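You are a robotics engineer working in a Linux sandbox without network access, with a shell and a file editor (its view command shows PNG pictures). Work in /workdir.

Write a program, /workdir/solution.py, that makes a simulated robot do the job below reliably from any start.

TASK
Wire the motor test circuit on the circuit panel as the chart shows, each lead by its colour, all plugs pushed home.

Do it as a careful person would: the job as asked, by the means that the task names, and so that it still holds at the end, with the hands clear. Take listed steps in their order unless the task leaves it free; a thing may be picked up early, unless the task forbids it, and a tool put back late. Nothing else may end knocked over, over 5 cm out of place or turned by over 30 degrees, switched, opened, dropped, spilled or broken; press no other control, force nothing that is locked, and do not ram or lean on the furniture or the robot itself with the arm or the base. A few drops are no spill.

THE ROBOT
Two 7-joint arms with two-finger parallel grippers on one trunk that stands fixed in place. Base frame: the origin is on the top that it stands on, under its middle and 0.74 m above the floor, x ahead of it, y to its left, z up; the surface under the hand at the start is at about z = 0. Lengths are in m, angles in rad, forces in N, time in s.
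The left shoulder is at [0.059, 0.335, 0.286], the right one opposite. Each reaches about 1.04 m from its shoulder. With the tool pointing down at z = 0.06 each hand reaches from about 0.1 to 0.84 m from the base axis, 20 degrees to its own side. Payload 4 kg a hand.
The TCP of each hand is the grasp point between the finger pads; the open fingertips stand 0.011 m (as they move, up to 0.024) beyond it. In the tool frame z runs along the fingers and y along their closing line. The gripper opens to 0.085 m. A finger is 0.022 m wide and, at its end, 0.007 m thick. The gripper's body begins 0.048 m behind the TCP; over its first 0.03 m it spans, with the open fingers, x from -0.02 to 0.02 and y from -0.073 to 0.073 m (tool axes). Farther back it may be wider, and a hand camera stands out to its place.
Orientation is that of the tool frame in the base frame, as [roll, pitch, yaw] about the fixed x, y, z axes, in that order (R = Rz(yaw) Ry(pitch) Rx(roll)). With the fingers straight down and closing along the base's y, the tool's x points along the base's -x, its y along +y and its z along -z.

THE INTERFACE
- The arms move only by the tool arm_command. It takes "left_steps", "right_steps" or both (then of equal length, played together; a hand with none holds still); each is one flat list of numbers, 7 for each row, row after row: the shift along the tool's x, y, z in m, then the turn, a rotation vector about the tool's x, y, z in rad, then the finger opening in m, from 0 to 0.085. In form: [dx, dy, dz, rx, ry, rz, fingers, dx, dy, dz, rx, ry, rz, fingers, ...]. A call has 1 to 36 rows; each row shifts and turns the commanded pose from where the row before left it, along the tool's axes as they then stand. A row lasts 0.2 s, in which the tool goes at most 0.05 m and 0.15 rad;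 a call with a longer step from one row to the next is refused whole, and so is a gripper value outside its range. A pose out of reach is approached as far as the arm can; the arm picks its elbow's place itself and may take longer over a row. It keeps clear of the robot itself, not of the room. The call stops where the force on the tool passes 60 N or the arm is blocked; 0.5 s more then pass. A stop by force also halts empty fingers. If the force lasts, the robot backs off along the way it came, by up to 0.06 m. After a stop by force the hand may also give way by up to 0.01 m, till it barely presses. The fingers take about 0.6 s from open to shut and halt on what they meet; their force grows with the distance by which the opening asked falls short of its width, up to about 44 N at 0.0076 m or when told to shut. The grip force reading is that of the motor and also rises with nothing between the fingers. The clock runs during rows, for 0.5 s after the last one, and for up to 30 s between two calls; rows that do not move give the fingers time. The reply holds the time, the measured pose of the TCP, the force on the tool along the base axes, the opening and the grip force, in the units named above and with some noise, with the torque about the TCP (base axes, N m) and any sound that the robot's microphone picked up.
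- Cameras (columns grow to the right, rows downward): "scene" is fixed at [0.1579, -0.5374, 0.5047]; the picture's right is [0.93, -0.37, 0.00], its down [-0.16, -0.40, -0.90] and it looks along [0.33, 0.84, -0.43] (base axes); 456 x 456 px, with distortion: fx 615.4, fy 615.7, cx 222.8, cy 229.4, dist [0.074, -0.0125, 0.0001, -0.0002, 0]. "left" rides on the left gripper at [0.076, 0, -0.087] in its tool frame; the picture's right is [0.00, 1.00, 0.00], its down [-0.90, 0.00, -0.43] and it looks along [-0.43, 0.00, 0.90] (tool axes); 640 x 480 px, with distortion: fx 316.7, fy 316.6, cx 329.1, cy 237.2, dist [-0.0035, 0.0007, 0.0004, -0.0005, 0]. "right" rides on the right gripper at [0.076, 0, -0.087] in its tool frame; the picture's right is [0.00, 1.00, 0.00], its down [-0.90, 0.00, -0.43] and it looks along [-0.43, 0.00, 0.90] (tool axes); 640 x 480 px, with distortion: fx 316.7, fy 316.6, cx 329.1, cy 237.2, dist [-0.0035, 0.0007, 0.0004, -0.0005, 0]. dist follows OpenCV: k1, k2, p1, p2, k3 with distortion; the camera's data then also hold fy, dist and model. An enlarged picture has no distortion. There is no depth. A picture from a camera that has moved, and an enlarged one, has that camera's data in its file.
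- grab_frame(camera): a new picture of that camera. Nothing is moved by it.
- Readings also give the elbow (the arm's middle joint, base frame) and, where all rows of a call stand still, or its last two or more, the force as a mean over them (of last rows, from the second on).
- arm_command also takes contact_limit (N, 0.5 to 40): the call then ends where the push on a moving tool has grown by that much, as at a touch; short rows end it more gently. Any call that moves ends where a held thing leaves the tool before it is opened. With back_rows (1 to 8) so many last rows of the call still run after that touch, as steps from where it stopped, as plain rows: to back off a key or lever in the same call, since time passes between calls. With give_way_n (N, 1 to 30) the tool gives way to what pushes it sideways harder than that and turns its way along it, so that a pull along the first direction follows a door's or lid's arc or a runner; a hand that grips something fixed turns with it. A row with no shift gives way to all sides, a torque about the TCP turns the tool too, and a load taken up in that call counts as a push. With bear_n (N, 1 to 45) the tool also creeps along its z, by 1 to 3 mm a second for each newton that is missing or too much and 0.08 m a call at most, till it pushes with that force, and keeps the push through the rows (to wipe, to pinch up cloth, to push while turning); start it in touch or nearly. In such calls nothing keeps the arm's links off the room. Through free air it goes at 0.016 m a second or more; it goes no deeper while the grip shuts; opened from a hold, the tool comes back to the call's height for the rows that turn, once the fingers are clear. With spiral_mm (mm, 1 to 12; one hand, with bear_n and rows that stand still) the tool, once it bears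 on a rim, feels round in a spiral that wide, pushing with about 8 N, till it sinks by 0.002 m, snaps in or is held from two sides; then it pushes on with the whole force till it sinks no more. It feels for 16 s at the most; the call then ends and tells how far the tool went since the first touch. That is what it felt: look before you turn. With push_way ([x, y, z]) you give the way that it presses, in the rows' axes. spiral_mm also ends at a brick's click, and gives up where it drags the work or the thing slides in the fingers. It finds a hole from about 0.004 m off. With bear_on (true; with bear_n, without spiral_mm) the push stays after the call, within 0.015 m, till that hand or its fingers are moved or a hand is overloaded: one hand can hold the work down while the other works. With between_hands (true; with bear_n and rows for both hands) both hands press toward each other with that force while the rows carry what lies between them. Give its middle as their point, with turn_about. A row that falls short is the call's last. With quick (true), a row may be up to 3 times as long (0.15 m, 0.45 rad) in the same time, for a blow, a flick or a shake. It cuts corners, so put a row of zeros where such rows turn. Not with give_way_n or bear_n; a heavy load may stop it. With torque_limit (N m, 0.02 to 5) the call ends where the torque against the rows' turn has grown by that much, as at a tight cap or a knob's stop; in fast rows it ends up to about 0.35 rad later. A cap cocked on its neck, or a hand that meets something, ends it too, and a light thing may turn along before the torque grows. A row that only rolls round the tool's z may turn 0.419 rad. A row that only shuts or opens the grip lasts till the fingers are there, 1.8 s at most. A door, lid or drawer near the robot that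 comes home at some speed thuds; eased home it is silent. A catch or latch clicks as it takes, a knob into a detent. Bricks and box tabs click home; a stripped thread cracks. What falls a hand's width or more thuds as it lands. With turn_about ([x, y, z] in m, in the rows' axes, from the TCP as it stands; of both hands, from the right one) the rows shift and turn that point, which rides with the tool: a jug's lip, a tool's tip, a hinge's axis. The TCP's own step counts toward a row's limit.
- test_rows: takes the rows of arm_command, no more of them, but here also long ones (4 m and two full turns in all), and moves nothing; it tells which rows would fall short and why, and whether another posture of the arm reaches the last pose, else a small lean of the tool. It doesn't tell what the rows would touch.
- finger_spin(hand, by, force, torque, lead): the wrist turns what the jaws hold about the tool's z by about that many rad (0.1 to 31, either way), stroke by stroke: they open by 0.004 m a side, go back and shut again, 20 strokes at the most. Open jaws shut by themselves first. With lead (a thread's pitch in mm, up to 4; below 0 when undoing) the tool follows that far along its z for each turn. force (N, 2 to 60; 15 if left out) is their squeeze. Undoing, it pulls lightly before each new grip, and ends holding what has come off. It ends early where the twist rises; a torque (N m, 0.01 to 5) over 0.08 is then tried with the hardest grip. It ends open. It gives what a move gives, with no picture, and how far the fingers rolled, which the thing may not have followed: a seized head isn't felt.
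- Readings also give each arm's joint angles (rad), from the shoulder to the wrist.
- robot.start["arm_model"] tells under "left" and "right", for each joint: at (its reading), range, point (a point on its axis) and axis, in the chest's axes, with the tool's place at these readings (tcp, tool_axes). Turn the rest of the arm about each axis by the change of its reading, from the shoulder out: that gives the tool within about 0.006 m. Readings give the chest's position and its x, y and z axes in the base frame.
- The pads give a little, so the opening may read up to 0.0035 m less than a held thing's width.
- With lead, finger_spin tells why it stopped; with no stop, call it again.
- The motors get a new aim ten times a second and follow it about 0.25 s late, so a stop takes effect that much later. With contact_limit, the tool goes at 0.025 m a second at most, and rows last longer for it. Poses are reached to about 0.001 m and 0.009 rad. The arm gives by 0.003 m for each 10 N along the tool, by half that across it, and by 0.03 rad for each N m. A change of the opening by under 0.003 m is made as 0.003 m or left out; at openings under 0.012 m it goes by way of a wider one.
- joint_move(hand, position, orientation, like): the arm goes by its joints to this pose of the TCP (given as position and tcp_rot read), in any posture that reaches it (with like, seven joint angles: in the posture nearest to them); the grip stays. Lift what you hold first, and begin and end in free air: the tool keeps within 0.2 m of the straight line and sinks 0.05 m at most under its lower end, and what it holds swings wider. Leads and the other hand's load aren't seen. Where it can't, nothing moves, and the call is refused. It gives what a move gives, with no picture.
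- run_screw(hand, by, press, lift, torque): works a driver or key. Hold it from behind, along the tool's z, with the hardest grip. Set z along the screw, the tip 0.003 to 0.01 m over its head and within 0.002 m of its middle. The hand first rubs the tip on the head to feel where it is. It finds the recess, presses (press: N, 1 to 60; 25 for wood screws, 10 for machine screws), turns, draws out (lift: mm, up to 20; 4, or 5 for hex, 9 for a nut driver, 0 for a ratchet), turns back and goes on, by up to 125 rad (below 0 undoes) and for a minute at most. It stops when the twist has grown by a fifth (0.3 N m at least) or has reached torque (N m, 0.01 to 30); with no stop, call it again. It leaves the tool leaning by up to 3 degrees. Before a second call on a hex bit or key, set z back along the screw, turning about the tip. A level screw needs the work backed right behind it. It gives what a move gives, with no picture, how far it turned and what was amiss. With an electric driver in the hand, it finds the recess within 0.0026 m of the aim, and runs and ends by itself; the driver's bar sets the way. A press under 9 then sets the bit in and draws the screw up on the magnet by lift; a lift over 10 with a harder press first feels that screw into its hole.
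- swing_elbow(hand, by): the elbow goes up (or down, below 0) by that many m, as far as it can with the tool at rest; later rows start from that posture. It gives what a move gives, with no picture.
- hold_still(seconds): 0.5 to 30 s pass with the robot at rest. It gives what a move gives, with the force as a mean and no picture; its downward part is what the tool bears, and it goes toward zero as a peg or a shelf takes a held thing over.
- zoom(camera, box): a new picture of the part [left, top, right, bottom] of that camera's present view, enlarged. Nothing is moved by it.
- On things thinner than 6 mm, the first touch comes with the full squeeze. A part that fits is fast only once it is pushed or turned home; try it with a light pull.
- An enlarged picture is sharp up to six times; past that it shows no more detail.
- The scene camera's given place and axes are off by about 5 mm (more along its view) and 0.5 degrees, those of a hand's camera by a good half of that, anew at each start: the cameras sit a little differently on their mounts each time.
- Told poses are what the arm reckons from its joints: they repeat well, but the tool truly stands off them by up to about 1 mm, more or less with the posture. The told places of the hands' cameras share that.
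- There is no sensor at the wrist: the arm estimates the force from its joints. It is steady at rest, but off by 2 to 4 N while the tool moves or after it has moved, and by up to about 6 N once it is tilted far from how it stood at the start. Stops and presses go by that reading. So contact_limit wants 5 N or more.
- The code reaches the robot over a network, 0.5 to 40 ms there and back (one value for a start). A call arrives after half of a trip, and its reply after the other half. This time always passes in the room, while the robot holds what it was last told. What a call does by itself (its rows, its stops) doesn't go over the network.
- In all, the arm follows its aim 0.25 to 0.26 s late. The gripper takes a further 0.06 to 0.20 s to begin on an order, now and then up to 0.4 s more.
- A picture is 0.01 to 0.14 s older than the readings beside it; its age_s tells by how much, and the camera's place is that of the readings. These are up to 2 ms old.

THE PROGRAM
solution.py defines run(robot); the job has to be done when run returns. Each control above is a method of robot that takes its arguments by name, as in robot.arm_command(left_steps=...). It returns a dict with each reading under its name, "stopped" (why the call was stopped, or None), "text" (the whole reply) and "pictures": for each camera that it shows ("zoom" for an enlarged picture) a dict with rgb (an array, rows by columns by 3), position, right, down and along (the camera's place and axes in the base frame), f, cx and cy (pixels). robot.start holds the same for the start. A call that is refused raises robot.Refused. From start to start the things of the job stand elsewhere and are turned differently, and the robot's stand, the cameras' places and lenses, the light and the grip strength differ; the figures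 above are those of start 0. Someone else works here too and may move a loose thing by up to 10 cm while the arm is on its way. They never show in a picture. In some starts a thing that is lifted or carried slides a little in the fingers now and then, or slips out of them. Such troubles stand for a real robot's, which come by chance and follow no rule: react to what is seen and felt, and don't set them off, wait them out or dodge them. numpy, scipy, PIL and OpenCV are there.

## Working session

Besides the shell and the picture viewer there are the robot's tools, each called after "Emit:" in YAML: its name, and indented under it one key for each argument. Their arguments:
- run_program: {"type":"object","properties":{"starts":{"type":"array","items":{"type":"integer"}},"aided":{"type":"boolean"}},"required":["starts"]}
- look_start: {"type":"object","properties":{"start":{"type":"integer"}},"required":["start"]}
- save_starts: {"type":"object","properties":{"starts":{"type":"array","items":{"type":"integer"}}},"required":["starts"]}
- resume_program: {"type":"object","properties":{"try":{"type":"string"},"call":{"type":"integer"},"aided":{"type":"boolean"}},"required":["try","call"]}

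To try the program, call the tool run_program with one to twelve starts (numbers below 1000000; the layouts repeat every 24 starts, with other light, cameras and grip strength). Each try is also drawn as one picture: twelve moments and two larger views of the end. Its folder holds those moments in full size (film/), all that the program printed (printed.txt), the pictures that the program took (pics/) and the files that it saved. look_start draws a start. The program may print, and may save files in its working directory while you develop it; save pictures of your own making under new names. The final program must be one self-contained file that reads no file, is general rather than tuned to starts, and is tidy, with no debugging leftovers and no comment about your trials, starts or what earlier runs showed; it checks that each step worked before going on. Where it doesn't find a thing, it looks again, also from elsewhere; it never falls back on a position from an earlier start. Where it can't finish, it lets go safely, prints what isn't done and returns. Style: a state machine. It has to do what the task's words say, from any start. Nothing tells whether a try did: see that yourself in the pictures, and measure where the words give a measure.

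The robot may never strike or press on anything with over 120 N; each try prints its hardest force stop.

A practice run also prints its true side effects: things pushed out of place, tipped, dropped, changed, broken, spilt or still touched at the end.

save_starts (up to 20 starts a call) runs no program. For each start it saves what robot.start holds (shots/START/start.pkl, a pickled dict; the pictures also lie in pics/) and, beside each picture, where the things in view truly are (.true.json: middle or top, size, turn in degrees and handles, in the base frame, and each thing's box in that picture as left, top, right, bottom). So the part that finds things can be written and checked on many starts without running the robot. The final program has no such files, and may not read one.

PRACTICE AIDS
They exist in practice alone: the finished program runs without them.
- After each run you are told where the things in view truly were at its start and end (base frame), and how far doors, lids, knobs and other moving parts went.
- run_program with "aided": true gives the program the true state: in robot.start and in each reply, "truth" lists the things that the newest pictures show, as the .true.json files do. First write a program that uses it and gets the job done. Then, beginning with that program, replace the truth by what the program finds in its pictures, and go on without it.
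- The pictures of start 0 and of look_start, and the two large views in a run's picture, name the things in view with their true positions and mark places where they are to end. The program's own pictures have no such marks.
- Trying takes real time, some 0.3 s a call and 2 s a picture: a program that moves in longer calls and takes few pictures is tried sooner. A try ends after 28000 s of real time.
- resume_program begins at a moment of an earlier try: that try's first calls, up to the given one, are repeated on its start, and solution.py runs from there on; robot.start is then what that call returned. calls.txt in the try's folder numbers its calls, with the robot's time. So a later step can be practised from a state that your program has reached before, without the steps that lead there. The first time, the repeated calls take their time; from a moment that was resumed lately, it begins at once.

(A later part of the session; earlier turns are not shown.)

```bash
cd /workdir; cat src/e_rig.py; cat dev.py; cat tmp/lg.sh
```

```text
# ---------------------------------------------------------------- moving

class Rig:
    """The robot's controls, with checks, and paths that keep clear of the room."""

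    def __init__(self, robot, room):
        self.robot, self.room, self.reading = robot, room, robot.start
        x, _, z = np.array(self.reading["chest axes"])
        chest = frame(self.reading["chest position"], z, x)
        self.arms = {hand: Arm(self.reading["arm_model"][hand], chest) for hand in OTHER}
        self.opening = {hand: min(self.width(hand), 0.085) for hand in OTHER}
        self.mount = {hand: CAMERA for hand in OTHER}
        self.caution = 0.02
        self.heard = set()

    def pose(self, hand):
        pose = motion(self.reading[f"{hand}_position"])
        pose[:3, :3] = Rotation.from_euler("xyz", self.reading[f"{hand}_tcp_rot"]).as_matrix()
        return pose

    def width(self, hand):
        return self.reading[f"{hand}_gripper_width"]

    def force(self, hand):
        return np.array(self.reading[f"{hand}_force"])

    def stance(self, hand):
        joints = np.array(self.reading[f"{hand}_joint angles"])
        tool, points, _ = self.arms[hand].forward(joints)
        return Stance(hand, joints, self.pose(hand), Arm.skeleton(tool, points))

    def command(self, hand, steps, **options):
        """Play rows of six numbers with the hand's opening; gives the reason of a stop."""
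        for first in range(0, len(steps), 36):
            rows = [float(v) for step in steps[first:first + 36] for v in (*step, self.opening[hand])]
            try:
                self.reading = self.robot.arm_command(**{f"{hand}_steps": rows}, **options)
            except self.robot.Refused as refusal:
                raise Trouble(f"the {hand} hand's move was refused: {refusal}") from refusal
            self.heard.update(word for line in self.reading["text"].splitlines() if line.startswith("heard")
                              for word in ("snap", "pop") if word in line)
            if self.reading["stopped"]:
                return self.reading["stopped"]
        return None

    def play(self, hand, poses, **options):
        """Lead the tool through these poses; gives the reason of a stop."""
        chain = [self.pose(hand), *poses, poses[-1]]
        steps = [inverse(a) @ b for a, b in zip(chain, chain[1:])]
        return self.command(hand, [(*s[:3, 3], *turn_of(s[:3, :3])) for s in steps], **options)

    def move(self, hand, poses, **options):
        """Play a path that has to be followed to its end; a blocked arm goes back a little."""
        path = [self.pose(hand), *poses]
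        stopped = self.play(hand, poses, **options)
        misses = [gap(self.pose(hand), pose) @ np.array([1, 0.2]) for pose in path]
        if stopped and "blocked" in stopped:
            self.caution += 0.015
            self.play(hand, chain(self.pose(hand), *path[max(np.argmin(misses) - 1, 0)::-1][:4]))
        elif not stopped and 0.004 < misses[-1] < 0.03:
            stopped = self.play(hand, poses[-1:], **options)
        distance, angle = gap(self.pose(hand), poses[-1])
        if stopped or distance > 0.006 or angle > 0.05:
            raise Trouble(f"the {hand} hand did not arrive ({stopped or 'it fell short'})")

    def line(self, hand, target, pace=0.04, **options):
        self.move(hand, sweep(self.pose(hand), target, pace), **options)

    def trim(self, hand, target):
        """Take out what is left of the way to a pose that has to be exact."""
        distance, angle = gap(self.pose(hand), target)
        if distance > 0.5 * MM or angle > 0.008:
            self.line(hand, target, 0.01)

    def go(self, hand, target):
        """Travel through free air."""
        found = self.route(self.stance(hand), target, self.stance(OTHER[hand]))
        if not found:
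            self.raise_elbow(hand)
            found = self.route(self.stance(hand), target, self.stance(OTHER[hand]))
        if not found:
            raise Trouble(f"the {hand} hand has no free way")
        self.move(hand, found[0])

    def grip(self, hand, opening):
        self.opening[hand] = opening
        self.command(hand, [np.zeros(6)] * 2)

    def unroll(self, hand):
        """Bring back the shoulder of an empty hand's arm if it has rolled round toward its stops."""
        stance, other, arm = self.stance(hand), self.stance(OTHER[hand]), self.arms[hand]
        if abs(stance.joints[2]) < 1.3 or not self.opening[hand] or (joints := arm.unrolled(stance.joints)) is None:
            return
        way = [arm.forward(each)[:2] for each in np.linspace(stance.joints, joints, 24)]
        tools = [tool for tool, _ in way]
        if (max(gap(tool, stance.pose)[0] for tool in tools) < 0.15 and self.clearance(tools, other, 0.13).min() > 0
                and self.link_clearance(np.array([arm.skeleton(*each) for each in way]), other).min() > 0):
            with contextlib.suppress(self.robot.Refused):
                self.reading = self.robot.joint_move(hand=hand, position=self.reading[f"{hand}_position"],
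                                                     orientation=self.reading[f"{hand}_tcp_rot"], like=joints.tolist())

    def raise_elbow(self, hand):
        """Undo the elbow's drift to the side, as far as there is room."""
        self.unroll(hand)
        stance = self.stance(hand)
        skeletons = self.arms[hand].swing(stance.joints)
        if len(skeletons):
            free = self.link_clearance(skeletons, self.stance(OTHER[hand])) > 0.01
            rise = skeletons[np.logical_and.accumulate(free), 7, 2] - stance.skeleton[7, 2]
            if len(rise) and rise[-1] > 0.012:
                with contextlib.suppress(self.robot.Refused):
                    self.reading = self.robot.swing_elbow(hand=hand, by=float(rise[-1]))

    def jaws(self, hand):
        """A gripper's boxes as its fingers stand; open ones are drawn a little thicker."""
        boxes = gripper_boxes(self.width(hand) + 0.003)
        inner = gripper_boxes(self.width(hand) - 0.002)[:FINGER_BOXES]
        return np.vstack([boxes, inner]) if self.opening[hand] else boxes

    def screens(self, hand, pose):
        """All that can hide a thing from a hand's camera when its tool has this pose."""
        other = self.stance(OTHER[hand])
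        return [(pose, self.jaws(hand)), (other.pose, self.jaws(other.hand)), *other.screens(), *self.room.screens()]

    def camera(self, hand):
        pose = self.pose(hand)
        return Camera(pose @ self.mount[hand], self.screens(hand, pose))

    def look(self, hand, points=None, margin=0.0):
        """A picture from a hand's camera, enlarged to the part that shows these points."""
        box, camera = np.array([0, 0, 640, 480]), self.camera(hand)
        if points is not None:
            pixels, reach = camera.project(points), margin / camera.pixel_size(points)[:, None]
            low, high = np.clip([(pixels - reach).min(0), (pixels + reach).max(0)], 0, box[2:])
            size = box[2:] * max(((high - low) / box[2:]).max(), 1 / 6)
            low = np.clip((low + high - size) / 2, 0, box[2:] - size)
            box = np.r_[low, low + size]
        reply = self.robot.zoom(camera=hand, box=[int(round(edge)) for edge in box])
        return View(reply["pictures"]["zoom"], self.pose(hand), self.mount[hand], camera.screens)

    def take_view(self, hand, points, sight, distance, top=None):
        """Bring a hand's camera to where it shows most of the points, seen about along sight.

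        With top, a direction, the picture's top should lie that way. Tells whether it got there.
        """
        middle, stance, other = points.mean(0), self.stance(hand), self.stance(OTHER[hand])
        ways = frame(middle, sight, heading(0))[:3, :3]
        options = []
        for (side, off), scale, spin in itertools.product(
                [(0, 0), *itertools.product(range(0, 360, 60), (15, 30))], (1, 0.85, 1.2), range(0, 360, 30)):
            along = ways @ heading(side, off - 90)
            camera = frame(middle - scale * distance * along, along, ways @ heading(spin))
            pose = camera @ motion(turn=(-0.28, 0, 0)) @ inverse(CAMERA)
            way, turn = gap(stance.pose, pose)
            cost = off / 60 + abs(scale - 1) + way + 0.15 * turn
            options.append((cost + (0 if top is None else angle_between(pose[:3, 0], top) / 60), pose))
        costs, poses = map(np.array, zip(*options))
        fit = self.arms[hand].within_reach(poses)
        fit[fit] = self.clearance(poses[fit], other, 0.11) > 0 if fit.any() else False
        queue = sorted((cost, index, False) for index, cost in enumerate(costs) if fit[index])
        for _ in range(400):
            if not queue:
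                break
            cost, index, rated = heapq.heappop(queue)
            if not rated:
                shown = Camera(poses[index] @ CAMERA, self.screens(hand, poses[index])).shows(points).mean()
                if shown > 0.4:
                    heapq.heappush(queue, (cost + 6 * (1 - shown), index, True))
            elif found := self.route(stance, poses[index], other):
                self.move(hand, found[0])
                return True
        return False

    def way_out(self, hand, point):
        """The path that takes an idle hand well away from a point and the stance at its end, or None."""
        stance, other = self.stance(hand), self.stance(OTHER[hand])
        side = self.arms[hand].points[1][1]
        poses = np.array([
            frame((x, side * share, z), heading(0, 90 - tilt), heading(yaw, 1))
            for x, share, z, tilt, yaw in itertools.product(
                (0.2, 0.28, 0.36, 0.44, 0.52), (0.4, 0.8, 1.0, 1.3, 1.6), (0.22, 0.32, 0.42), (-15, 0),
                range(0, 360, 90))])
        poses = poses[self.arms[hand].within_reach(poses)]
        poses = poses[self.clearance(poses, other, 0.11) > 0]
        for pose in sorted(poses, key=lambda pose: gap(stance.pose, pose) @ np.array([0.2, 0.03])
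                           - min(np.linalg.norm((pose[:3, 3] - point) * (1, 1, 0.4)), 0.45))[:120]:
            if found := self.route(stance, pose, other):
                return found
        return None

    def make_room(self, hand, point):
        if found := self.way_out(hand, point):
            self.move(hand, found[0])

    def back_off(self, hand):
        """Draw a hand back from whatever it is near, and up."""
        for _ in range(2):
            stance, other = self.stance(hand), self.stance(OTHER[hand])
            back, height = -stance.pose[:3, 2], stance.pose[2, 3]
            if height > 0.145 and np.linalg.norm(stance.pose[:3, 3] - other.pose[:3, 3]) > 0.12:
                return
            rise = max(0.16 - height, 0.04)
            for shift in (rise * back, rise * UP, rise * UP + 0.05 * heading(0), rise * UP - 0.05 * heading(0)):
                poses = sweep(stance.pose, shifted(stance.pose, shift), 0.02)
                if self.trace(stance, poses, other):
                    self.play(hand, poses)
                    break

    def clearance(self, poses, other, floor):
        """For each pose, how far the gripper is from coming too near anything.

        It has to stay floor above the table; with no floor it may all but touch the
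        table, the panel and the other gripper.
        """
        poses = np.array(poses)
        points = np.vstack([FINGER_POINTS, HAND_POINTS]) @ poses[:, :3, :3].transpose(0, 2, 1)
        points += poses[:, None, :3, 3]
        free = np.minimum(self.room.side_distance(points) - np.minimum(MARGINS + 0.008, 0.014),
                          self.room.ground_distance(points) - MARGINS)
        for arm in self.arms.values():
            free = np.minimum(free, segment_distance(points, arm.points[1] * (1, 1, 0), arm.points[1]) - 0.08)
        if floor:
            free = np.minimum(free, points[..., 2] - floor)
        free = free.min(1)
        if other is not None:
            near = np.linalg.norm(poses[:, None, :3, 3] - other.skeleton, axis=-1).min(1) < 0.36
            if near.any():
                points = points[near]
                links = cdist(points.reshape(-1, 3), other.skeleton) - LINK_RADII - 0.015
                body = box_distance(place(inverse(other.pose), points), HAND_BOXES[FINGER_BOXES:])
                free[near] = np.min([free[near], links.reshape(len(points), -1).min(1),
                                     body.min(1) - (0.02 if floor else 0.002)], axis=0)
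        return free

    def link_clearance(self, skeletons, other):
        """For each skeleton, how far the arm is from coming too near anything."""
        links = skeletons[:, 2:]
        free = np.minimum(self.room.side_distance(links), self.room.ground_distance(links)) - self.caution
        if other is not None:
            reach = np.linalg.norm(links[:, :, None] - other.skeleton, axis=-1) - LINK_RADII
            body = box_distance(place(inverse(other.pose), links), HAND_BOXES)
            free = np.min([free, reach.min(-1) - 0.015, body - 0.012], axis=0)
        return (free - LINK_RADII[2:]).min(1)

    def trace(self, stance, poses, other, floor=None):
        """How the arm stands after these poses, or None if it can't follow them safely."""
        def too_near(free):
            return free[-1] < 0 or free.min() < min(free[0] - MM, 0)

        arm = self.arms[stance.hand]
        if not arm.within_reach(np.array(poses[1:] or poses)).all():
            return None
        if too_near(self.clearance([stance.pose, *poses], other, floor)):
            return None
        if not (followed := arm.follow(stance.joints, poses)):
            return None
        joints, skeletons = followed
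        if arm.is_flipped(joints) and not arm.is_flipped(stance.joints):
            return None
        if too_near(self.link_clearance(np.concatenate([stance.skeleton[None], skeletons]), other)):
            return None
        return Stance(stance.hand, joints, poses[-1], skeletons[-1])

    def route(self, stance, target, other, leash=None):
        """A path through free air and the stance at its end, or None.

        With a leash, a point and a length, the tool stays so near to that point.
        """
        start = stance.pose
        floor = min(0.11, start[2, 3] - 0.05, target[2, 3] - 0.05)
        if not self.arms[stance.hand].within_reach(target) or self.clearance([target], other, floor) < 0:
            return None
        outward = unit((start[:3, 3] + target[:3, 3] - 2 * self.arms[stance.hand].points[1]) * (1, 1, 0))
        aside = unit(self.arms[stance.hand].points[1] * (0, 1, 0))
        detours = (0 * UP, 0.08 * UP, 0.05 * UP + 0.08 * outward, 0.05 * UP - 0.08 * outward,
                   0.05 * UP - 0.1 * aside, 0.05 * UP + 0.1 * aside)
        for long_way in (False, True):
            rough = sweep(start, target, 0.04, long_way)[::-3][::-1]
            ending = self.arms[stance.hand].follow(stance.joints, rough, strict=False)
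            if not ending or self.link_clearance(ending[1][-1:], other) < -0.005:
                continue
            for detour in detours:
                poses = sweep(start, target, 0.032 if detour.any() else 0.04, long_way)
                if detour.any():
                    bulge = np.minimum(1.3 * np.sin(np.linspace(0, np.pi, len(poses) + 1)[1:]), 1)
                    poses = [shifted(pose, share * detour) for pose, share in zip(poses, bulge)]
                places = np.array([start, *poses])[:, :3, 3]
                if np.linalg.norm(np.diff(places, axis=0), axis=1).max() > 0.049:
                    continue
                if leash:
                    reach = np.linalg.norm(places - leash[0], axis=1)
                    if reach.max() > max(leash[1], reach[0], reach[-1]) + MM:
                        continue
                if end := self.trace(stance, poses, other, floor):
                    return poses, end
        return None


# ---- development only
import time as _time, pickle as _pickle
np.set_printoptions(precision=3, suppress=True, linewidth=200)
_truth = {}
def _true_plug(job, colour, plug):
    T = [t for t in _truth.get('t') or [] if t['name'] == colour + ' plug']
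    if not T: return ''
    t = min(T, key=lambda t: np.linalg.norm(plug.at(0.0095) - t['centre']))
    return 'err %s tilt %.0f/%s' % (((plug.at(0.0095) - t['centre']) * 1000).round(1), np.degrees(np.arcsin(abs(plug.axis[2]))), t.get('tilt'))
class _Spy:
    def __init__(s, robot): s.r = robot; s.n = 0; s.start = robot.start; s.Refused = robot.Refused
    def __getattr__(s, k):
        f = getattr(s.r, k)
        def g(**kw):
            s.n += 1; r = f(**kw)
            if r.get('truth') is not None: _truth['t'] = r['truth']
            if r.get('stopped') or 'heard' in r.get('text', ''):
                t = r['text']
                if 'blocked' in (r.get('stopped') or ''): _log('  joints', r['left_joint angles'], r['right_joint angles'], r['left_elbow'], r['right_elbow'])
                _log('  #%d %s: %s %s' % (s.n, k, (r.get('stopped') or '')[:60], [l[:70] for l in t.split('\n') if 'heard' in l or 'since' in l]))
            return r
        return g
_lines = []
def _log(*a):
    _lines.append(' '.join(str(x) for x in a)); open('log.txt', 'a').write(_lines[-1] + '\n')
_print = print
def print(*a):
    _log('>>', *a)
    if not str(a[0]).startswith('chart') and ' plug is in ' not in str(a[0]): _print(str(a[0])[:110])
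def _wrap(name):
    f = getattr(Job, name)
    def g(self, *a):
        rig = self.rig; t0 = _time.process_time()
        _log('%s #%d t=%.0f' % (name.upper(), rig.robot.n, rig.reading['t']))
        _pickle.dump(_state(self, name), open('state_%d.pkl' % rig.robot.n, 'wb'))
        try: return f(self, *a)
        finally:
            if name == 'approach' and self.errand:
                e = self.errand; _log('  ', e.plug.front, 'az %.0f el %.0f m %.2f' % (azimuth(e.plug.axis), np.degrees(np.arcsin(e.plug.axis[2])), e.plug.match), _true_plug(self, e.colour, e.plug))
            if name == 'pick': _log('   w %.1f' % (rig.width(self.errand.pinch.hand) * 1000))
            if name == 'watch' and self.errand and self.errand.pinch:
                e = self.errand; _log('  ', e.colour, e.socket, e.plug.front, 'az %.0f el %.0f m %.2f' % (azimuth(e.plug.axis), np.degrees(np.arcsin(e.plug.axis[2])), e.plug.match), tuple(e.pinch.__dict__.values()), e.direct, {c[0]: len(p) for c, p in self.loose.items()})
            if _time.process_time() - t0 > 6: _log('   cpu %.0f' % (_time.process_time() - t0))
    g.__name__ = name; setattr(Job, name, g)
def _flat(x):
    if isinstance(x, (Plug, Pinch, Errand, Room)): return ('@', type(x).__name__, {k: _flat(v) for k, v in x.__dict__.items()})
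    if isinstance(x, dict): return {k: _flat(v) for k, v in x.items()}
    if isinstance(x, list): return [_flat(v) for v in x]
    if isinstance(x, tuple): return tuple(_flat(v) for v in x)
    return x
def _unflat(x):
    if isinstance(x, tuple) and len(x) == 3 and isinstance(x[0], str) and x[0] == '@': return globals()[x[1]](**{k: _unflat(v) for k, v in x[2].items()})
    if isinstance(x, dict): return {k: _unflat(v) for k, v in x.items()}
    if isinstance(x, list): return [_unflat(v) for v in x]
    if isinstance(x, tuple): return tuple(_unflat(v) for v in x)
    return x
def _state(job, name):
    rig = job.rig
    return _flat(dict(job={k: v for k, v in job.__dict__.items() if k not in ('rig', 'planner', 'views', 'survey')}, mount=rig.mount, opening=rig.opening, state=name, n=rig.robot.n, model=rig.robot.start['arm_model'], reading={k: v for k, v in rig.reading.items() if k not in ('pictures', 'truth')}))
for _n in 'survey calibrate read watch approach pick hand_over insert let_stand lay_down recover inspect press unplug'.split(): _wrap(_n)
def _after(cls, name, say):
    f = getattr(cls, name) if cls else globals()[name]
    def g(*a, **k):
        r = f(*a, **k); say(r, *a); return r
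    setattr(cls, name, g) if cls else globals().__setitem__(name, g)
_mh = Job.measure_held
def _measure(self, first, *a):
    b = self.held; p = _mh(self, first, *a); h = self.held
    if not p: _log('   held not seen'); return p
    _log('   held', (h.front * 1000).round(1)[::2], 'ang %.0f' % np.degrees(np.arctan2(h.axis[0], h.axis[2])), 'moved', ((h.front - b.front) * 1000).round(1)[::2], '%.0f' % angle_between(h.axis, b.axis), 'm %.2f' % p.match, 'w %.1f' % (self.rig.width(self.holder) * 1000), _true_plug(self, self.errand.colour, p)); return p
Job.measure_held = _measure
_after(None, 'calibrate', lambda r, *a: _log('   cal rms %.3f' % (r[2] * 1000), [int(np.isfinite(p).sum() // 2) for _, _, p in a[0]]))
_after(None, 'standing_height', lambda r, v, c, *a: _log('   stands', c, r if r is None else round(r * 1000, 1)))
_after(Job, 'relocate_panel', lambda r, s, *a: _log('   panel' + '?' * (not r), (s.room.panel[:2, 3] * 1000).round(1), '%.1f' % azimuth(s.room.panel[:3, 0])))
_after(Job, 'feel_in', lambda r, s, c: _log('   feel', r, 'cam %.0f' % c))
_after(Job, 'cord_in_way', lambda r, *a: r and _log('   cord', r))
_after(Job, 'push_aside', lambda r, *a: _log('   stroke'))
_after(None, 'find_again', lambda r, v, *a: (len(v) == 2 or not r) and _log('   again', len(v), r and round(r.match, 2)))
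_fi = Job.feel_in
def _feel(self, camera):
    play = Rig.play
    def play2(rig, hand, poses, **k):
        r = play(rig, hand, poses, **k)
        if k.get('contact_limit') == 7:
            d = rotate(place(rig.pose(hand), self.held.front) - self.room.socket(self.errand.socket), UP, -camera) * 1000
            _log('   probe %.1f %.1f %.1f' % tuple(d))
        return r
    Rig.play = play2
    try: return _fi(self, camera)
    finally: Rig.play = play
Job.feel_in = _feel
_ph = Job.push_home
def _ph2(s):
    n = s.rig.robot.n; r = _ph(s)
    _log('   home', bool(r), 'n%d' % (s.rig.robot.n - n - 1), ((place(s.rig.pose(s.holder), s.held.front) - s.room.socket(s.errand.socket)) * 1000).round(1), 'F', s.rig.force(s.holder)); return r
Job.push_home = _ph2
_after(Rig, 'take_view', lambda r, s, h, *a: r or _log('   no view', h))
_unroll = Rig.unroll
def _unroll2(self, hand):
    a = self.stance(hand).joints; n = self.robot.n; _unroll(self, hand)
    if self.robot.n > n: _log('   unroll', hand, a.round(1), self.stance(hand).joints.round(1))
Rig.unroll = _unroll2
_after(Rig, 'make_room', lambda r, s, h, *a: _log('   make room', h))
_after(Planner, 'meeting', lambda r, s, g, *a: r and g.pose[2, 3] > 0 and s.rig.opening[g.hand] == 0 and _log('   meet', r.path[-1][:3, 3], tuple(r.takeover.__dict__.values())))
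_play = Rig.play
_ins = Planner.insertion
def _ins2(self, stance, held, socket, seated, other, leash, tried=None):
    r = _ins(self, stance, held, socket, seated, other, leash, tried or ())
    if r and leash and tried is not None: _log('   wind %.0f' % winding([stance.pose, *r[0]], leash[0]))
    return r
Planner.insertion = _ins2
def _play2(self, hand, poses, **k):
    a = self.stance(hand); o = self.stance(OTHER[hand]); r = _play(self, hand, poses, **k)
    if len(poses) > 4: _pickle.dump((self.robot.n, hand, a.joints, a.pose, np.array(poses), self.stance(hand).joints, r, o.joints), open('moves.pkl', 'ab'))
    return r
Rig.play = _play2
_look = Rig.look
def _look2(self, hand, *a):
    v = _look(self, hand, *a)
    _pickle.dump(dict(hand=hand, tool=v.tool, mount=self.mount[hand], screens=v.screens, f=v.focus, cx=v.middle[0], cy=v.middle[1], truth=_truth.get('t')), open('view_%d.pkl' % self.robot.n, 'wb')); return v
Rig.look = _look2
Job.MOST_TROUBLES = 12
_RESUME = None
def run(robot):
    spy = _Spy(robot)
    if _RESUME:
        s = min((_unflat(_pickle.loads(__import__('base64').b64decode(x))) for x in _RESUME), key=lambda s: abs(s['reading']['t'] - robot.start['t']))
        spy.start = {**s['reading'], **robot.start, 'arm_model': s['model']}; spy.n = s['n']
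    job = Job(spy)
    if _RESUME:
        job.__dict__.update(s['job']); job.rig.room = job.planner.room = job.room; job.rig.mount = s['mount']; job.rig.opening = s['opening']
        job.retaken = getattr(job, 'retaken', [])
        job.survey = lambda: job.watch if s['state'] == 'watch' else getattr(job, s['state'])
    try: job.run()
    finally: _print('t=%.0f calls=%d' % (job.rig.reading['t'], job.rig.robot.n))
#!/bin/bash
# lg.sh run:start [from to]
d=/workdir/runs/${1%%:*}_start${1##*:}
awk -v a=${2:-0} -v b=${3:-99999} '/^[A-Z_]+ #/{n=substr($2,2)+0} n>=a&&n<=b' $d/log.txt | sed -e 's/arm_command: stopped in row [0-9]* (\(.\)[a-z]* hand): /\1:/; s/the [a-z]* tool went since the first touch: //; s/it sank and bears again[^[]*/sank /; s/the force on the tool changed */touch /; s/  */ /g' | grep -v "touch \[\]$\|^ panel \[\|feel True\|plug is in\|make room\|>> chart" | sed -e 's/held \[[^]]*\] ang \([0-9-]*\) moved \[[^]]*\] /held a\1 d/; s/ w 1[01]\.[0-9]//; s/ tilt [0-9\/]*//; s/probe [^ ]* [^ ]* /p/; s/ F \[[^]]*\]//; s/#[0-9]* arm_command: \[.heard: snap.\]/snap/; s/#[0-9]* .:sank .*snap.*/snap/; s/meet \[[^]]*\]/meet/; s/ {.*}//; s/array//' | awk '/^[A-Z_]+ #/{printf "\n%s", $1 $2; next}{printf " |%s", $0}' | grep -v "^PICK#[0-9]* *|* *$\|^LET_STAND#[0-9]*$\|^RECOVER#[0-9]*$" | cut -c1-${W:-420}; echo
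```

```bash
cd /workdir; tmp/lg.sh 024:47; echo; echo; tmp/lg.sh 024:37
```

```text
SURVEY#0
CALIBRATE#4 | unroll left [-1.6 -0.3 -2.4 1.8 -0.3 1.1 0.9] [-1.6 -0.3 -2.4 1.8 -0.3 1.1 0.9] | cal rms 0.036 [11, 11, 11, 9, 10, 11]
READ#18
WATCH#23 | blue METER - [0.219 0.157 0.006] az -167 el 0 m 0.62 ('left', 1, 10, 0, 0, 0.007) True
APPROACH#28 | [0.218 0.158 0.006] az -168 el 0 m 0.61 err [ 0.4 1.3 -0.5]
HAND_OVER#35 | meet (0, 20) | held a79 d1 m 0.69 err [ 1. -0.9 -0.7]
INSERT#45 | joints [-0.124, 0.552, -0.557, 2.288, -1.194, 0.833, -0.703] [1.71, 0.529, 1.395, 2.255, -0.714, 1.162, -0.098] [0.2751, 0.3628, 0.646] [0.04, -0.113, 0.6461] | #48 l:the arm was blocked (upper arm [] |>> insert: the left hand did not arrive (stopped in row 9 (left hand): the arm was blocked (upper arm on something outside); the commanded pose is now the measured one)
LAY_DOWN#51
WATCH#56 | blue METER - [0.274 0.113 0.006] az 122 el -17 m 0.56 ('right', 1, 20, -8, 0, 0.022) False | cpu 41
APPROACH#61 | [0.273 0.112 0.006] az 122 el -15 m 0.56 err [ 1.1 -0.5 -0.9] | cpu 6
LAY_DOWN#70
WATCH#75 | blue METER - [0.394 0.208 0.006] az 116 el 0 m 0.64 ('right', 1, 0, 0, 0, 0.022) False | cpu 51
APPROACH#81 | [0.394 0.208 0.006] az 115 el 0 m 0.63 err [ 1.3 -1. -0.5]
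LAY_DOWN#88
WATCH#93 | blue METER - [0.3 0.177 0.009] az 120 el 2 m 0.65 ('left', -1, 0, 0, 10, 0.007) True
APPROACH#99 | [0.3 0.179 0.006] az 119 el 0 m 0.46 err [ 0.7 0.9 -0.5]
HAND_OVER#106 | meet (-60, 20) | held a-92 d3 m 0.70 err [ 1.7 -1.5 0.6]
INSERT#116 | held a17 d2 m 0.58 err [ 0.8 -1.7 1.1] | p13.0 | snap | home True n2 [1. 0.5 1.7]
WATCH#131 | panel? [260.8 -98.8] -88.3 | blue MOTOR + [0.271 0.115 0.006] az 147 el 0 m 0.59 ('left', 1, 10, 0, 0, 0.007) True
APPROACH#136 | [0.271 0.115 0.006] az 147 el 0 m 0.56 err [ 1.2 1.1 -0.5]
HAND_OVER#143 | meet (0, 20) | held a79 d1 m 0.69 err [ 0.4 -0.8 0. ] | meet (0, 10) | held a79 d0 m 0.64 err [ 0.8 -1.1 0. ]
INSERT#159 | wind 83 | held a16 d1 m 0.57 err [ 2.2 -0.8 1.8] | p13.0 | snap | home True n2 [1.6 0.5 1.6]
WATCH#172 | panel? [260.7 -98.8] -88.2 | yellow SWITCH 1 [0.32 0.229 0.006] az -174 el 0 m 0.57 ('left', 1, 10, 0, 0, 0.007) True
APPROACH#176 | [0.32 0.23 0.006] az -175 el 0 m 0.55 err [ 1.7 1.4 -0.5]
HAND_OVER#182 | meet (0, 10) | held a79 d1 m 0.60 err [ 1.2 -1. -0.1]
INSERT#192 | held a14 d1 m 0.59 err [ 0.1 0.8 -0.2] | p12.1 | snap | home True n1 [ 0.9 0.4 -0.1]
WATCH#204 | yellow METER + [0.354 0.172 0.006] az 87 el 0 m 0.58 ('left', 1, 0, 0, 0, 0.007) True
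APPROACH#210 | [0.354 0.171 0.005] az 87 el -8 m 0.57 err [ 1.8 0.4 -0.2]
HAND_OVER#220 | meet (0, 20) | held a57 d23 m 0.56 err [ 0.5 -0.6 0. ] |>> hand_over: the hands cannot meet
LAY_DOWN#230
WATCH#235 | panel? [263.1 -98.4] -88.3 | yellow METER + [0.42 0.147 0.006] az 91 el 0 m 0.50 ('left', 1, 0, 0, 0, 0.007) True
APPROACH#240 | [0.421 0.146 0.005] az 89 el -12 m 0.51 err [1.7 1. 0.3]
HAND_OVER#249 | meet (0, 20) | held a79 d1 m 0.50 err [ 1.2 -0.3 -0.2]
INSERT#258 | wind 86 | held a14 d0 m 0.44 err [0.9 0.3 0.6] | p12.5 | snap | home True n1 [-0.8 -0.6 2.3] | #268 arm_command: ['heard: pop'] | wind 87 | held a15 d1 m 0.71 err [ 1.3 -0.7 0.6] | stroke | p11.8 | snap | home True n2 [-0.4 -0.2 -1.8]
WATCH#286 | panel? [261.7 -98.2] -88.2 | red BATTERY + [0.309 0.315 0.006] az -150 el 0 m 0.73 ('left', 1, 0, -8, 0, 0.007) True
APPROACH#291 | [0.31 0.316 0.006] az -150 el 0 m 0.69 err [ 1.2 1.2 -0.5]
HAND_OVER#297 | meet (0, 20) | held a88 d2 m 0.45 err [ 1. -0.3 0.5]
INSERT#307 | held a23 d3 m 0.52 err [ 1. 1.8 -0.3] | p11.8 | snap | home True n1 [ 1.1 -0.4 1. ]
WATCH#320 | red SWITCH 2 [0.355 0.199 0.006] az 100 el 0 m 0.63 ('left', 1, 0, 0, 0, 0.007) True
APPROACH#326 | [0.356 0.198 0.006] az 99 el 0 m 0.61 err [ 1.4 0. -0.5]
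HAND_OVER#332 | meet (0, 20) | held a88 d2 m 0.62 err [ 0.5 -0.4 0.2]
INSERT#342 | wind 28 | held a22 d2 m 0.63 err [-1.2 -0.2 0.2] | p12.2 | snap | home True n2 [-0. 1.2 -0.6]
WATCH#354 | panel? [260.1 -98.8] -88.3 | green BATTERY - [0.342 0.1 0.006] az -178 el 0 m 0.42 ('left', 1, 10, 0, 0, 0.007) True
APPROACH#360 | again 2 0.66 | [0.342 0.101 0.006] az -180 el 0 m 0.66 err [ 1.9 1. -0.5]
PICK#366 | w 20.9 |>> pick: the fingers landed on something
WATCH#372 | panel? [260.1 -98.8] -88.3 | green BATTERY - [0.342 0.1 0.006] az -178 el 0 m 0.42 ('left', -1, 0, 0, 0, 0.007) True
APPROACH#377 | again 2 0.69 | [0.342 0.101 0.006] az -180 el 0 m 0.69 err [ 1.1 0.9 -0.5]
PICK#383 | w 15.8 |>> pick: the fingers did not shut on the green plug alone
WATCH#389 | panel? [260.1 -98.8] -88.3 | green BATTERY - [0.344 0.101 0.006] az -172 el 0 m 0.49 ('left', -1, 0, 0, 0, 0.022) False
APPROACH#394 | [0.344 0.102 0.006] az -174 el 0 m 0.48 err [ 1. 1.5 -0.5]
PICK#397 | w 20.9 |>> pick: the fingers landed on something
WATCH#403 | panel? [260.1 -98.8] -88.3 | green BATTERY - [0.344 0.101 0.006] az -172 el 0 m 0.50 ('left', -1, 0, 0, 0, 0.012) False
APPROACH#407 | [0.344 0.102 0.006] az -174 el 0 m 0.48 err [ 1.2 1.2 -0.5]
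PICK#410 | w 20.9 |>> pick: the fingers landed on something
WATCH#416 | panel? [260.1 -98.8] -88.3 | green BATTERY - [0.344 0.102 0.006] az -173 el 0 m 0.48 ('left', 1, 0, 8, 0, 0.022) False
APPROACH#420 | [0.345 0.103 0.006] az -175 el 0 m 0.45 err [ 2.1 0.7 -0.5]
PICK#422 | w 20.9 |>> pick: the fingers landed on something
WATCH#430 | panel? [260.1 -98.8] -88.3 |>> watch: no plug was found that a hand can take
WATCH#467
INSPECT#467 | stands green None | stands green None
WATCH#473 | panel? [261.3 -98.5] -88.3 | green BATTERY - [0.344 0.102 0.006] az -173 el 0 m 0.49 ('left', -1, 0, 0, 0, 0.007) True
APPROACH#477 | [0.344 0.103 0.006] az -175 el 0 m 0.47 err [ 1.1 0.5 -0.5]
PICK#480 | w 20.9 |>> pick: the fingers landed on something
WATCH#486 | panel? [261.3 -98.5] -88.3 | green BATTERY - [0.345 0.102 0.006] az -173 el 0 m 0.47 ('left', 1, 0, 8, 0, 0.007) True
APPROACH#490 | [0.345 0.104 0.006] az -176 el 0 m 0.45 err [ 2.1 1.4 -0.5]
PICK#493 | w 20.9 |>> pick: the fingers landed on something
WATCH#499 | green BATTERY - [0.345 0.101 0.006] az -174 el 0 m 0.42 ('left', 1, 0, 8, 0, 0.022) False
APPROACH#504 | again 2 0.67 | [0.345 0.103 0.006] az -176 el 0 m 0.67 err [ 2.6 1.2 -0.5]
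PICK#509 | w 20.9 |>> pick: the fingers landed on something
WATCH#517 | green BATTERY - [0.345 0.103 0.006] az -174 el 0 m 0.40 ('left', -1, 0, 0, 0, 0.022) False
APPROACH#523 | again 2 0.71 | [0.344 0.103 0.006] az -176 el 0 m 0.71 err [ 1.6 1.2 -0.5]
PICK#529 | w 20.9 |>> pick: the fingers landed on something
WATCH#535 | panel? [263. -96.9] -88.3 | green BATTERY - [0.344 0.102 0.006] az -175 el 0 m 0.49 ('left', -1, 0, 0, 0, 0.012) False
APPROACH#539 | [0.344 0.104 0.006] az -176 el 0 m 0.48 err [ 1.5 1.4 -0.5]
PICK#543 | w 20.9 |>> pick: the fingers landed on something |>> not done: green plug in BATTERY -, green plug in MOTOR -




SURVEY#0
CALIBRATE#4 | cal rms 0.039 [10, 11, 12, 12, 10, 10]
READ#18
WATCH#27 | yellow SWITCH 1 [0.25 0.473 0.006] az -174 el 0 m 0.53 ('left', 1, 10, 0, 0, 0.007) True
APPROACH#32 | [0.25 0.473 0.006] az -176 el 0 m 0.49 err [ 0.5 -0.1 -0.5]
HAND_OVER#38 | meet (-60, 20) | held a81 d1 m 0.54 err [ 0.3 -1.2 0.5]
INSERT#47 | held a22 d1 m 0.57 err [-0.5 0.4 -0.2] | p15.5 | p12.1 | snap | home True n2 [-0.1 -0.1 -4.2]
WATCH#65 | yellow METER + [0.302 0.415 0.006] az 111 el 0 m 0.60 ('right', 1, 20, -8, -10, 0.007) True
APPROACH#71 | [0.302 0.416 0.006] az 111 el 0 m 0.59 err [ 0.2 0.4 -0.5]
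HAND_OVER#77 | meet (0, 10) | held a67 d3 m 0.45 err [-0.8 0.8 0.2]
INSERT#87 |>> insert: the yellow plug did not go into METER +
LAY_DOWN#91
WATCH#96 | panel? [276.5 193.8] -70.2 | yellow METER + [0.393 0.373 0.006] az 2 el 0 m 0.53 ('left', 1, 0, 0, 0, 0.007) True
APPROACH#100 | [0.392 0.374 0.006] az 2 el 0 m 0.53 err [-1.4 0.3 -0.5]
HAND_OVER#107 | meet (0, 20) | held a88 d2 m 0.57 err [-1. -0.4 0.6]
INSERT#117 | wind 116 | no view left | held a18 d2 m 0.69 err [-0. 0.5 1.4] | p13.3 | snap | home True n2 [ 0. 2.1 -1.9]
WATCH#130 | blue METER - [0.434 0.487 0.006] az -161 el 0 m 0.59 ('left', 1, 0, 0, 0, 0.007) True
APPROACH#135 | [0.434 0.488 0.006] az -161 el 0 m 0.58 err [ 0.5 0.6 -0.5]
HAND_OVER#141 | meet (0, 20) | held a89 d1 m 0.72 err [0.1 0. 1.2]
INSERT#151 | held a23 d3 m 0.50 err [-0.8 -0.3 1.8] | held a23 d0 m 0.51 err [-0.4 0. 1.1] | p16.3 | p12.6 | snap | home True n1 [0.7 0.4 1.3]
WATCH#173 | panel? [275.9 194.3] -70.1 | blue MOTOR + [0.344 0.371 0.006] az 95 el 0 m 0.34 ('left', 1, 0, 0, 0, 0.007) True
APPROACH#177 | [0.344 0.372 0.01 ] az 96 el -27 m 0.43 err [ 0.3 -0.5 1. ]
HAND_OVER#187 | meet (0, 20) | held a78 d2 m 0.64 err [-0. -0.7 0.5]
INSERT#197 | wind 82 | held a14 d1 m 0.46 err [0. 0.3 1.6] | p16.4 | p17.4 | p13.0 | snap | home True n1 [-0.3 0.5 1. ]
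WATCH#215 | panel? [276.4 194.4] -70.1 | red BATTERY + [0.324 0.627 0.006] az 162 el 0 m 0.65 ('left', 1, 0, 0, 0, 0.007) True
APPROACH#219 | [0.325 0.627 0.006] az 162 el 0 m 0.65 err [ 1.1 -0.3 -0.5]
HAND_OVER#225 | meet (0, 10) | held a90 d0 m 0.56 err [-0.8 -0.8 1.6]
INSERT#234 | held a28 d8 m 0.48 err [-0.1 1.5 0.9] | p16.4 | p13.0 | snap | home True n2 [ 0.7 1.1 -0. ]
WATCH#252 | red SWITCH 2 [0.357 0.525 0.006] az 83 el 0 m 0.63 ('left', 1, 0, 0, 0, 0.007) True
APPROACH#259 | [0.357 0.524 0.007] az 82 el -6 m 0.62 err [-0.3 0.1 0.9]
HAND_OVER#265 | meet (0, 20) | held a88 d2 m 0.63 err [-0.8 -0.6 1.6]
INSERT#275 | wind 28 | held a23 d3 m 0.36 err [-1.1 0.7 0.9] | p16.1 | p15.8 | p16.7 | p16.9 | p16.2 | p12.8 | snap | home True n2 [ 0.3 0.4 -1.1]
WATCH#305 | green BATTERY - [0.322 0.422 0.006] az 172 el 0 m 0.58 ('left', -1, 0, 0, 0, 0.007) True
APPROACH#311 | [0.321 0.422 0.006] az 172 el 0 m 0.57 err [-0.4 -0.3 -0.5]
HAND_OVER#318 | meet (0, 4) | held a-89 d1 m 0.76 err [-1.5 -0.5 0.1]
INSERT#328 | held a4 d1 m 0.52 err [-0.1 0.4 1. ] | p12.8 | snap | home True n2 [ 0.7 0.3 -3. ]
WATCH#344 | panel? [276.2 194.6] -70.2 | green MOTOR - [0.326 0.466 0.006] az 105 el 0 m 0.56 ('left', 1, 0, 0, 0, 0.007) True
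APPROACH#348 | [0.327 0.466 0.006] az 105 el 0 m 0.56 err [ 0.3 -1.3 -0.5]
HAND_OVER#354 | meet (0, 20) | held a90 d0 m 0.71 err [-0. -0.9 1. ]
INSERT#363 | wind 86 | held a18 d2 m 0.44 err [-0.1 0.5 1. ] | p12.2 | snap | home True n1 [0.6 0.1 1. ]
WATCH#377 | green MOTOR - [0.327 0.466 0.006] az 105 el 0 m 0.56 ('left', 1, 0, 0, 0, 0.007) True
INSPECT#377 | stands yellow 1.0 | stands yellow 2.0 | stands blue 1.0 | stands blue 2.5 | stands red -0.5 | stands red 2.0 | stands green 1.5 | stands green 3.0
WATCH#389 | green MOTOR - [0.327 0.466 0.006] az 105 el 0 m 0.56 ('left', 1, 0, 0, 0, 0.007) True |>> done: all plugs are home
```

```bash
cd /workdir; cat tmp/rv.py; cat tmp/lib.py; python tmp/rv.py 3 0.7 024:47 357-365 374-376; ls runs/024_start47 | grep -v "^state_\|^view_"
```

```text
exec(open('/workdir/tmp/lib.py').read())
# rv.py cols scale run:start a-b c ... [run:start ...]
ims=[]
for a in sys.argv[3:]:
    if ':' in a: r=a; continue
    lo,hi=(a.split('-')*2)[:2]
    ims+=[draw(load_view(r,n)) for n in numbers(r) if int(lo)<=n<=int(hi)]
sheet(ims,int(sys.argv[1]),float(sys.argv[2]))
import pickle,sys,json,time,glob,os,re
exec('\n\n'.join(open(f).read() for f in sorted(glob.glob('/workdir/src/*.py'))))
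np.set_printoptions(precision=3,suppress=True,linewidth=200)
_d=open('/workdir/dev.py').read(); exec(_d[_d.index('def _unflat'):_d.index('def _state')])
def rundir(r): return glob.glob(f'/workdir/runs/{r.split(":")[0]}_start{r.split(":")[1]}')[0]
def numbers(r,kind='view'): return sorted(int(re.findall(r'(\d+)\.pkl',f)[0]) for f in glob.glob(rundir(r)+f'/{kind}_*.pkl'))
def load_view(r,n):
    d=rundir(r); v=pickle.load(open(f'{d}/view_{n}.pkl','rb'))
    if 'jpg' in v: v['rgb']=cv2.imdecode(v['jpg'],1)
    else:
        pics=sorted(glob.glob(d+'/pics/*_zoom.png'),key=lambda f:int(os.path.basename(f).split('_')[0]))
        v['rgb']=cv2.imread(pics[numbers(r).index(n)])[...,::-1]
    V=View(v,v['tool'],v['mount'],v['screens']); V.truth=v['truth']; V.hand=v['hand']; V.n=n; return V
def load_state(r,n): return _unflat(pickle.load(open(f'{rundir(r)}/state_{n}.pkl','rb')))
def load_job(r,n):
    s=load_state(r,n)
    class R:
        class Refused(Exception): pass
        start=dict(s['reading'],arm_model=s['model'])
    job=Job(R); job.__dict__.update(s['job']); job.rig.room=job.planner.room=job.room; job.rig.mount=s['mount']; job.rig.opening=s['opening']; return job
def draw(V,plugs=(),mask=False):
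    im=np.ascontiguousarray(V.rgb[...,::-1].astype(np.uint8))
    for p in plugs:
        if p is None: continue
        a,b,c=outline(V.eye,p.front[None],p.axis[None],1e-4); ok=(c&V.shows(a))[0]
        for q,o in zip(V.project(a[0]),ok): cv2.circle(im,tuple(int(x) for x in q),3,(255,0,255) if o else (255,255,255),-1 if o else 1)
        cv2.circle(im,tuple(int(x) for x in V.project(p.at(-PIN))),4,(0,255,255),1)
    cv2.putText(im,f'{V.n}{V.hand[0]}',(4,28),0,1,(255,0,255),2); return im
def sheet(ims,cols=4,scale=0.6,name='a'):
    ims=[cv2.resize(i,(int(640*scale),int(480*scale)),interpolation=cv2.INTER_AREA) for i in ims]
    while len(ims)%cols: ims.append(np.zeros_like(ims[0]))
    cv2.imwrite(f'/workdir/tmp/{name}.png',np.vstack([np.hstack(ims[i:i+cols]) for i in range(0,len(ims),cols)]))
def labels_of(r):
    S=numbers(r,'state'); a=[n for n in S if load_state(r,n)['state']=='calibrate'][-1]; b=min(n for n in S if n>a)
    pose=load_state(r,b)['job']['room'].panel; sights=[]
    for n in numbers(r):
        if a<n<=b:
            v=load_view(r,n); p=search_panel(v,pose)
            if p is not None: sights.append((v.hand,v,panel_collars(v,p)))
    m,p,e=calibrate(sights,pose); return photograph_labels([v for _,v,_ in sights],p)
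calls.txt
film
film.png
log.txt
moves.pkl
pics
printed.txt
solution.py
```

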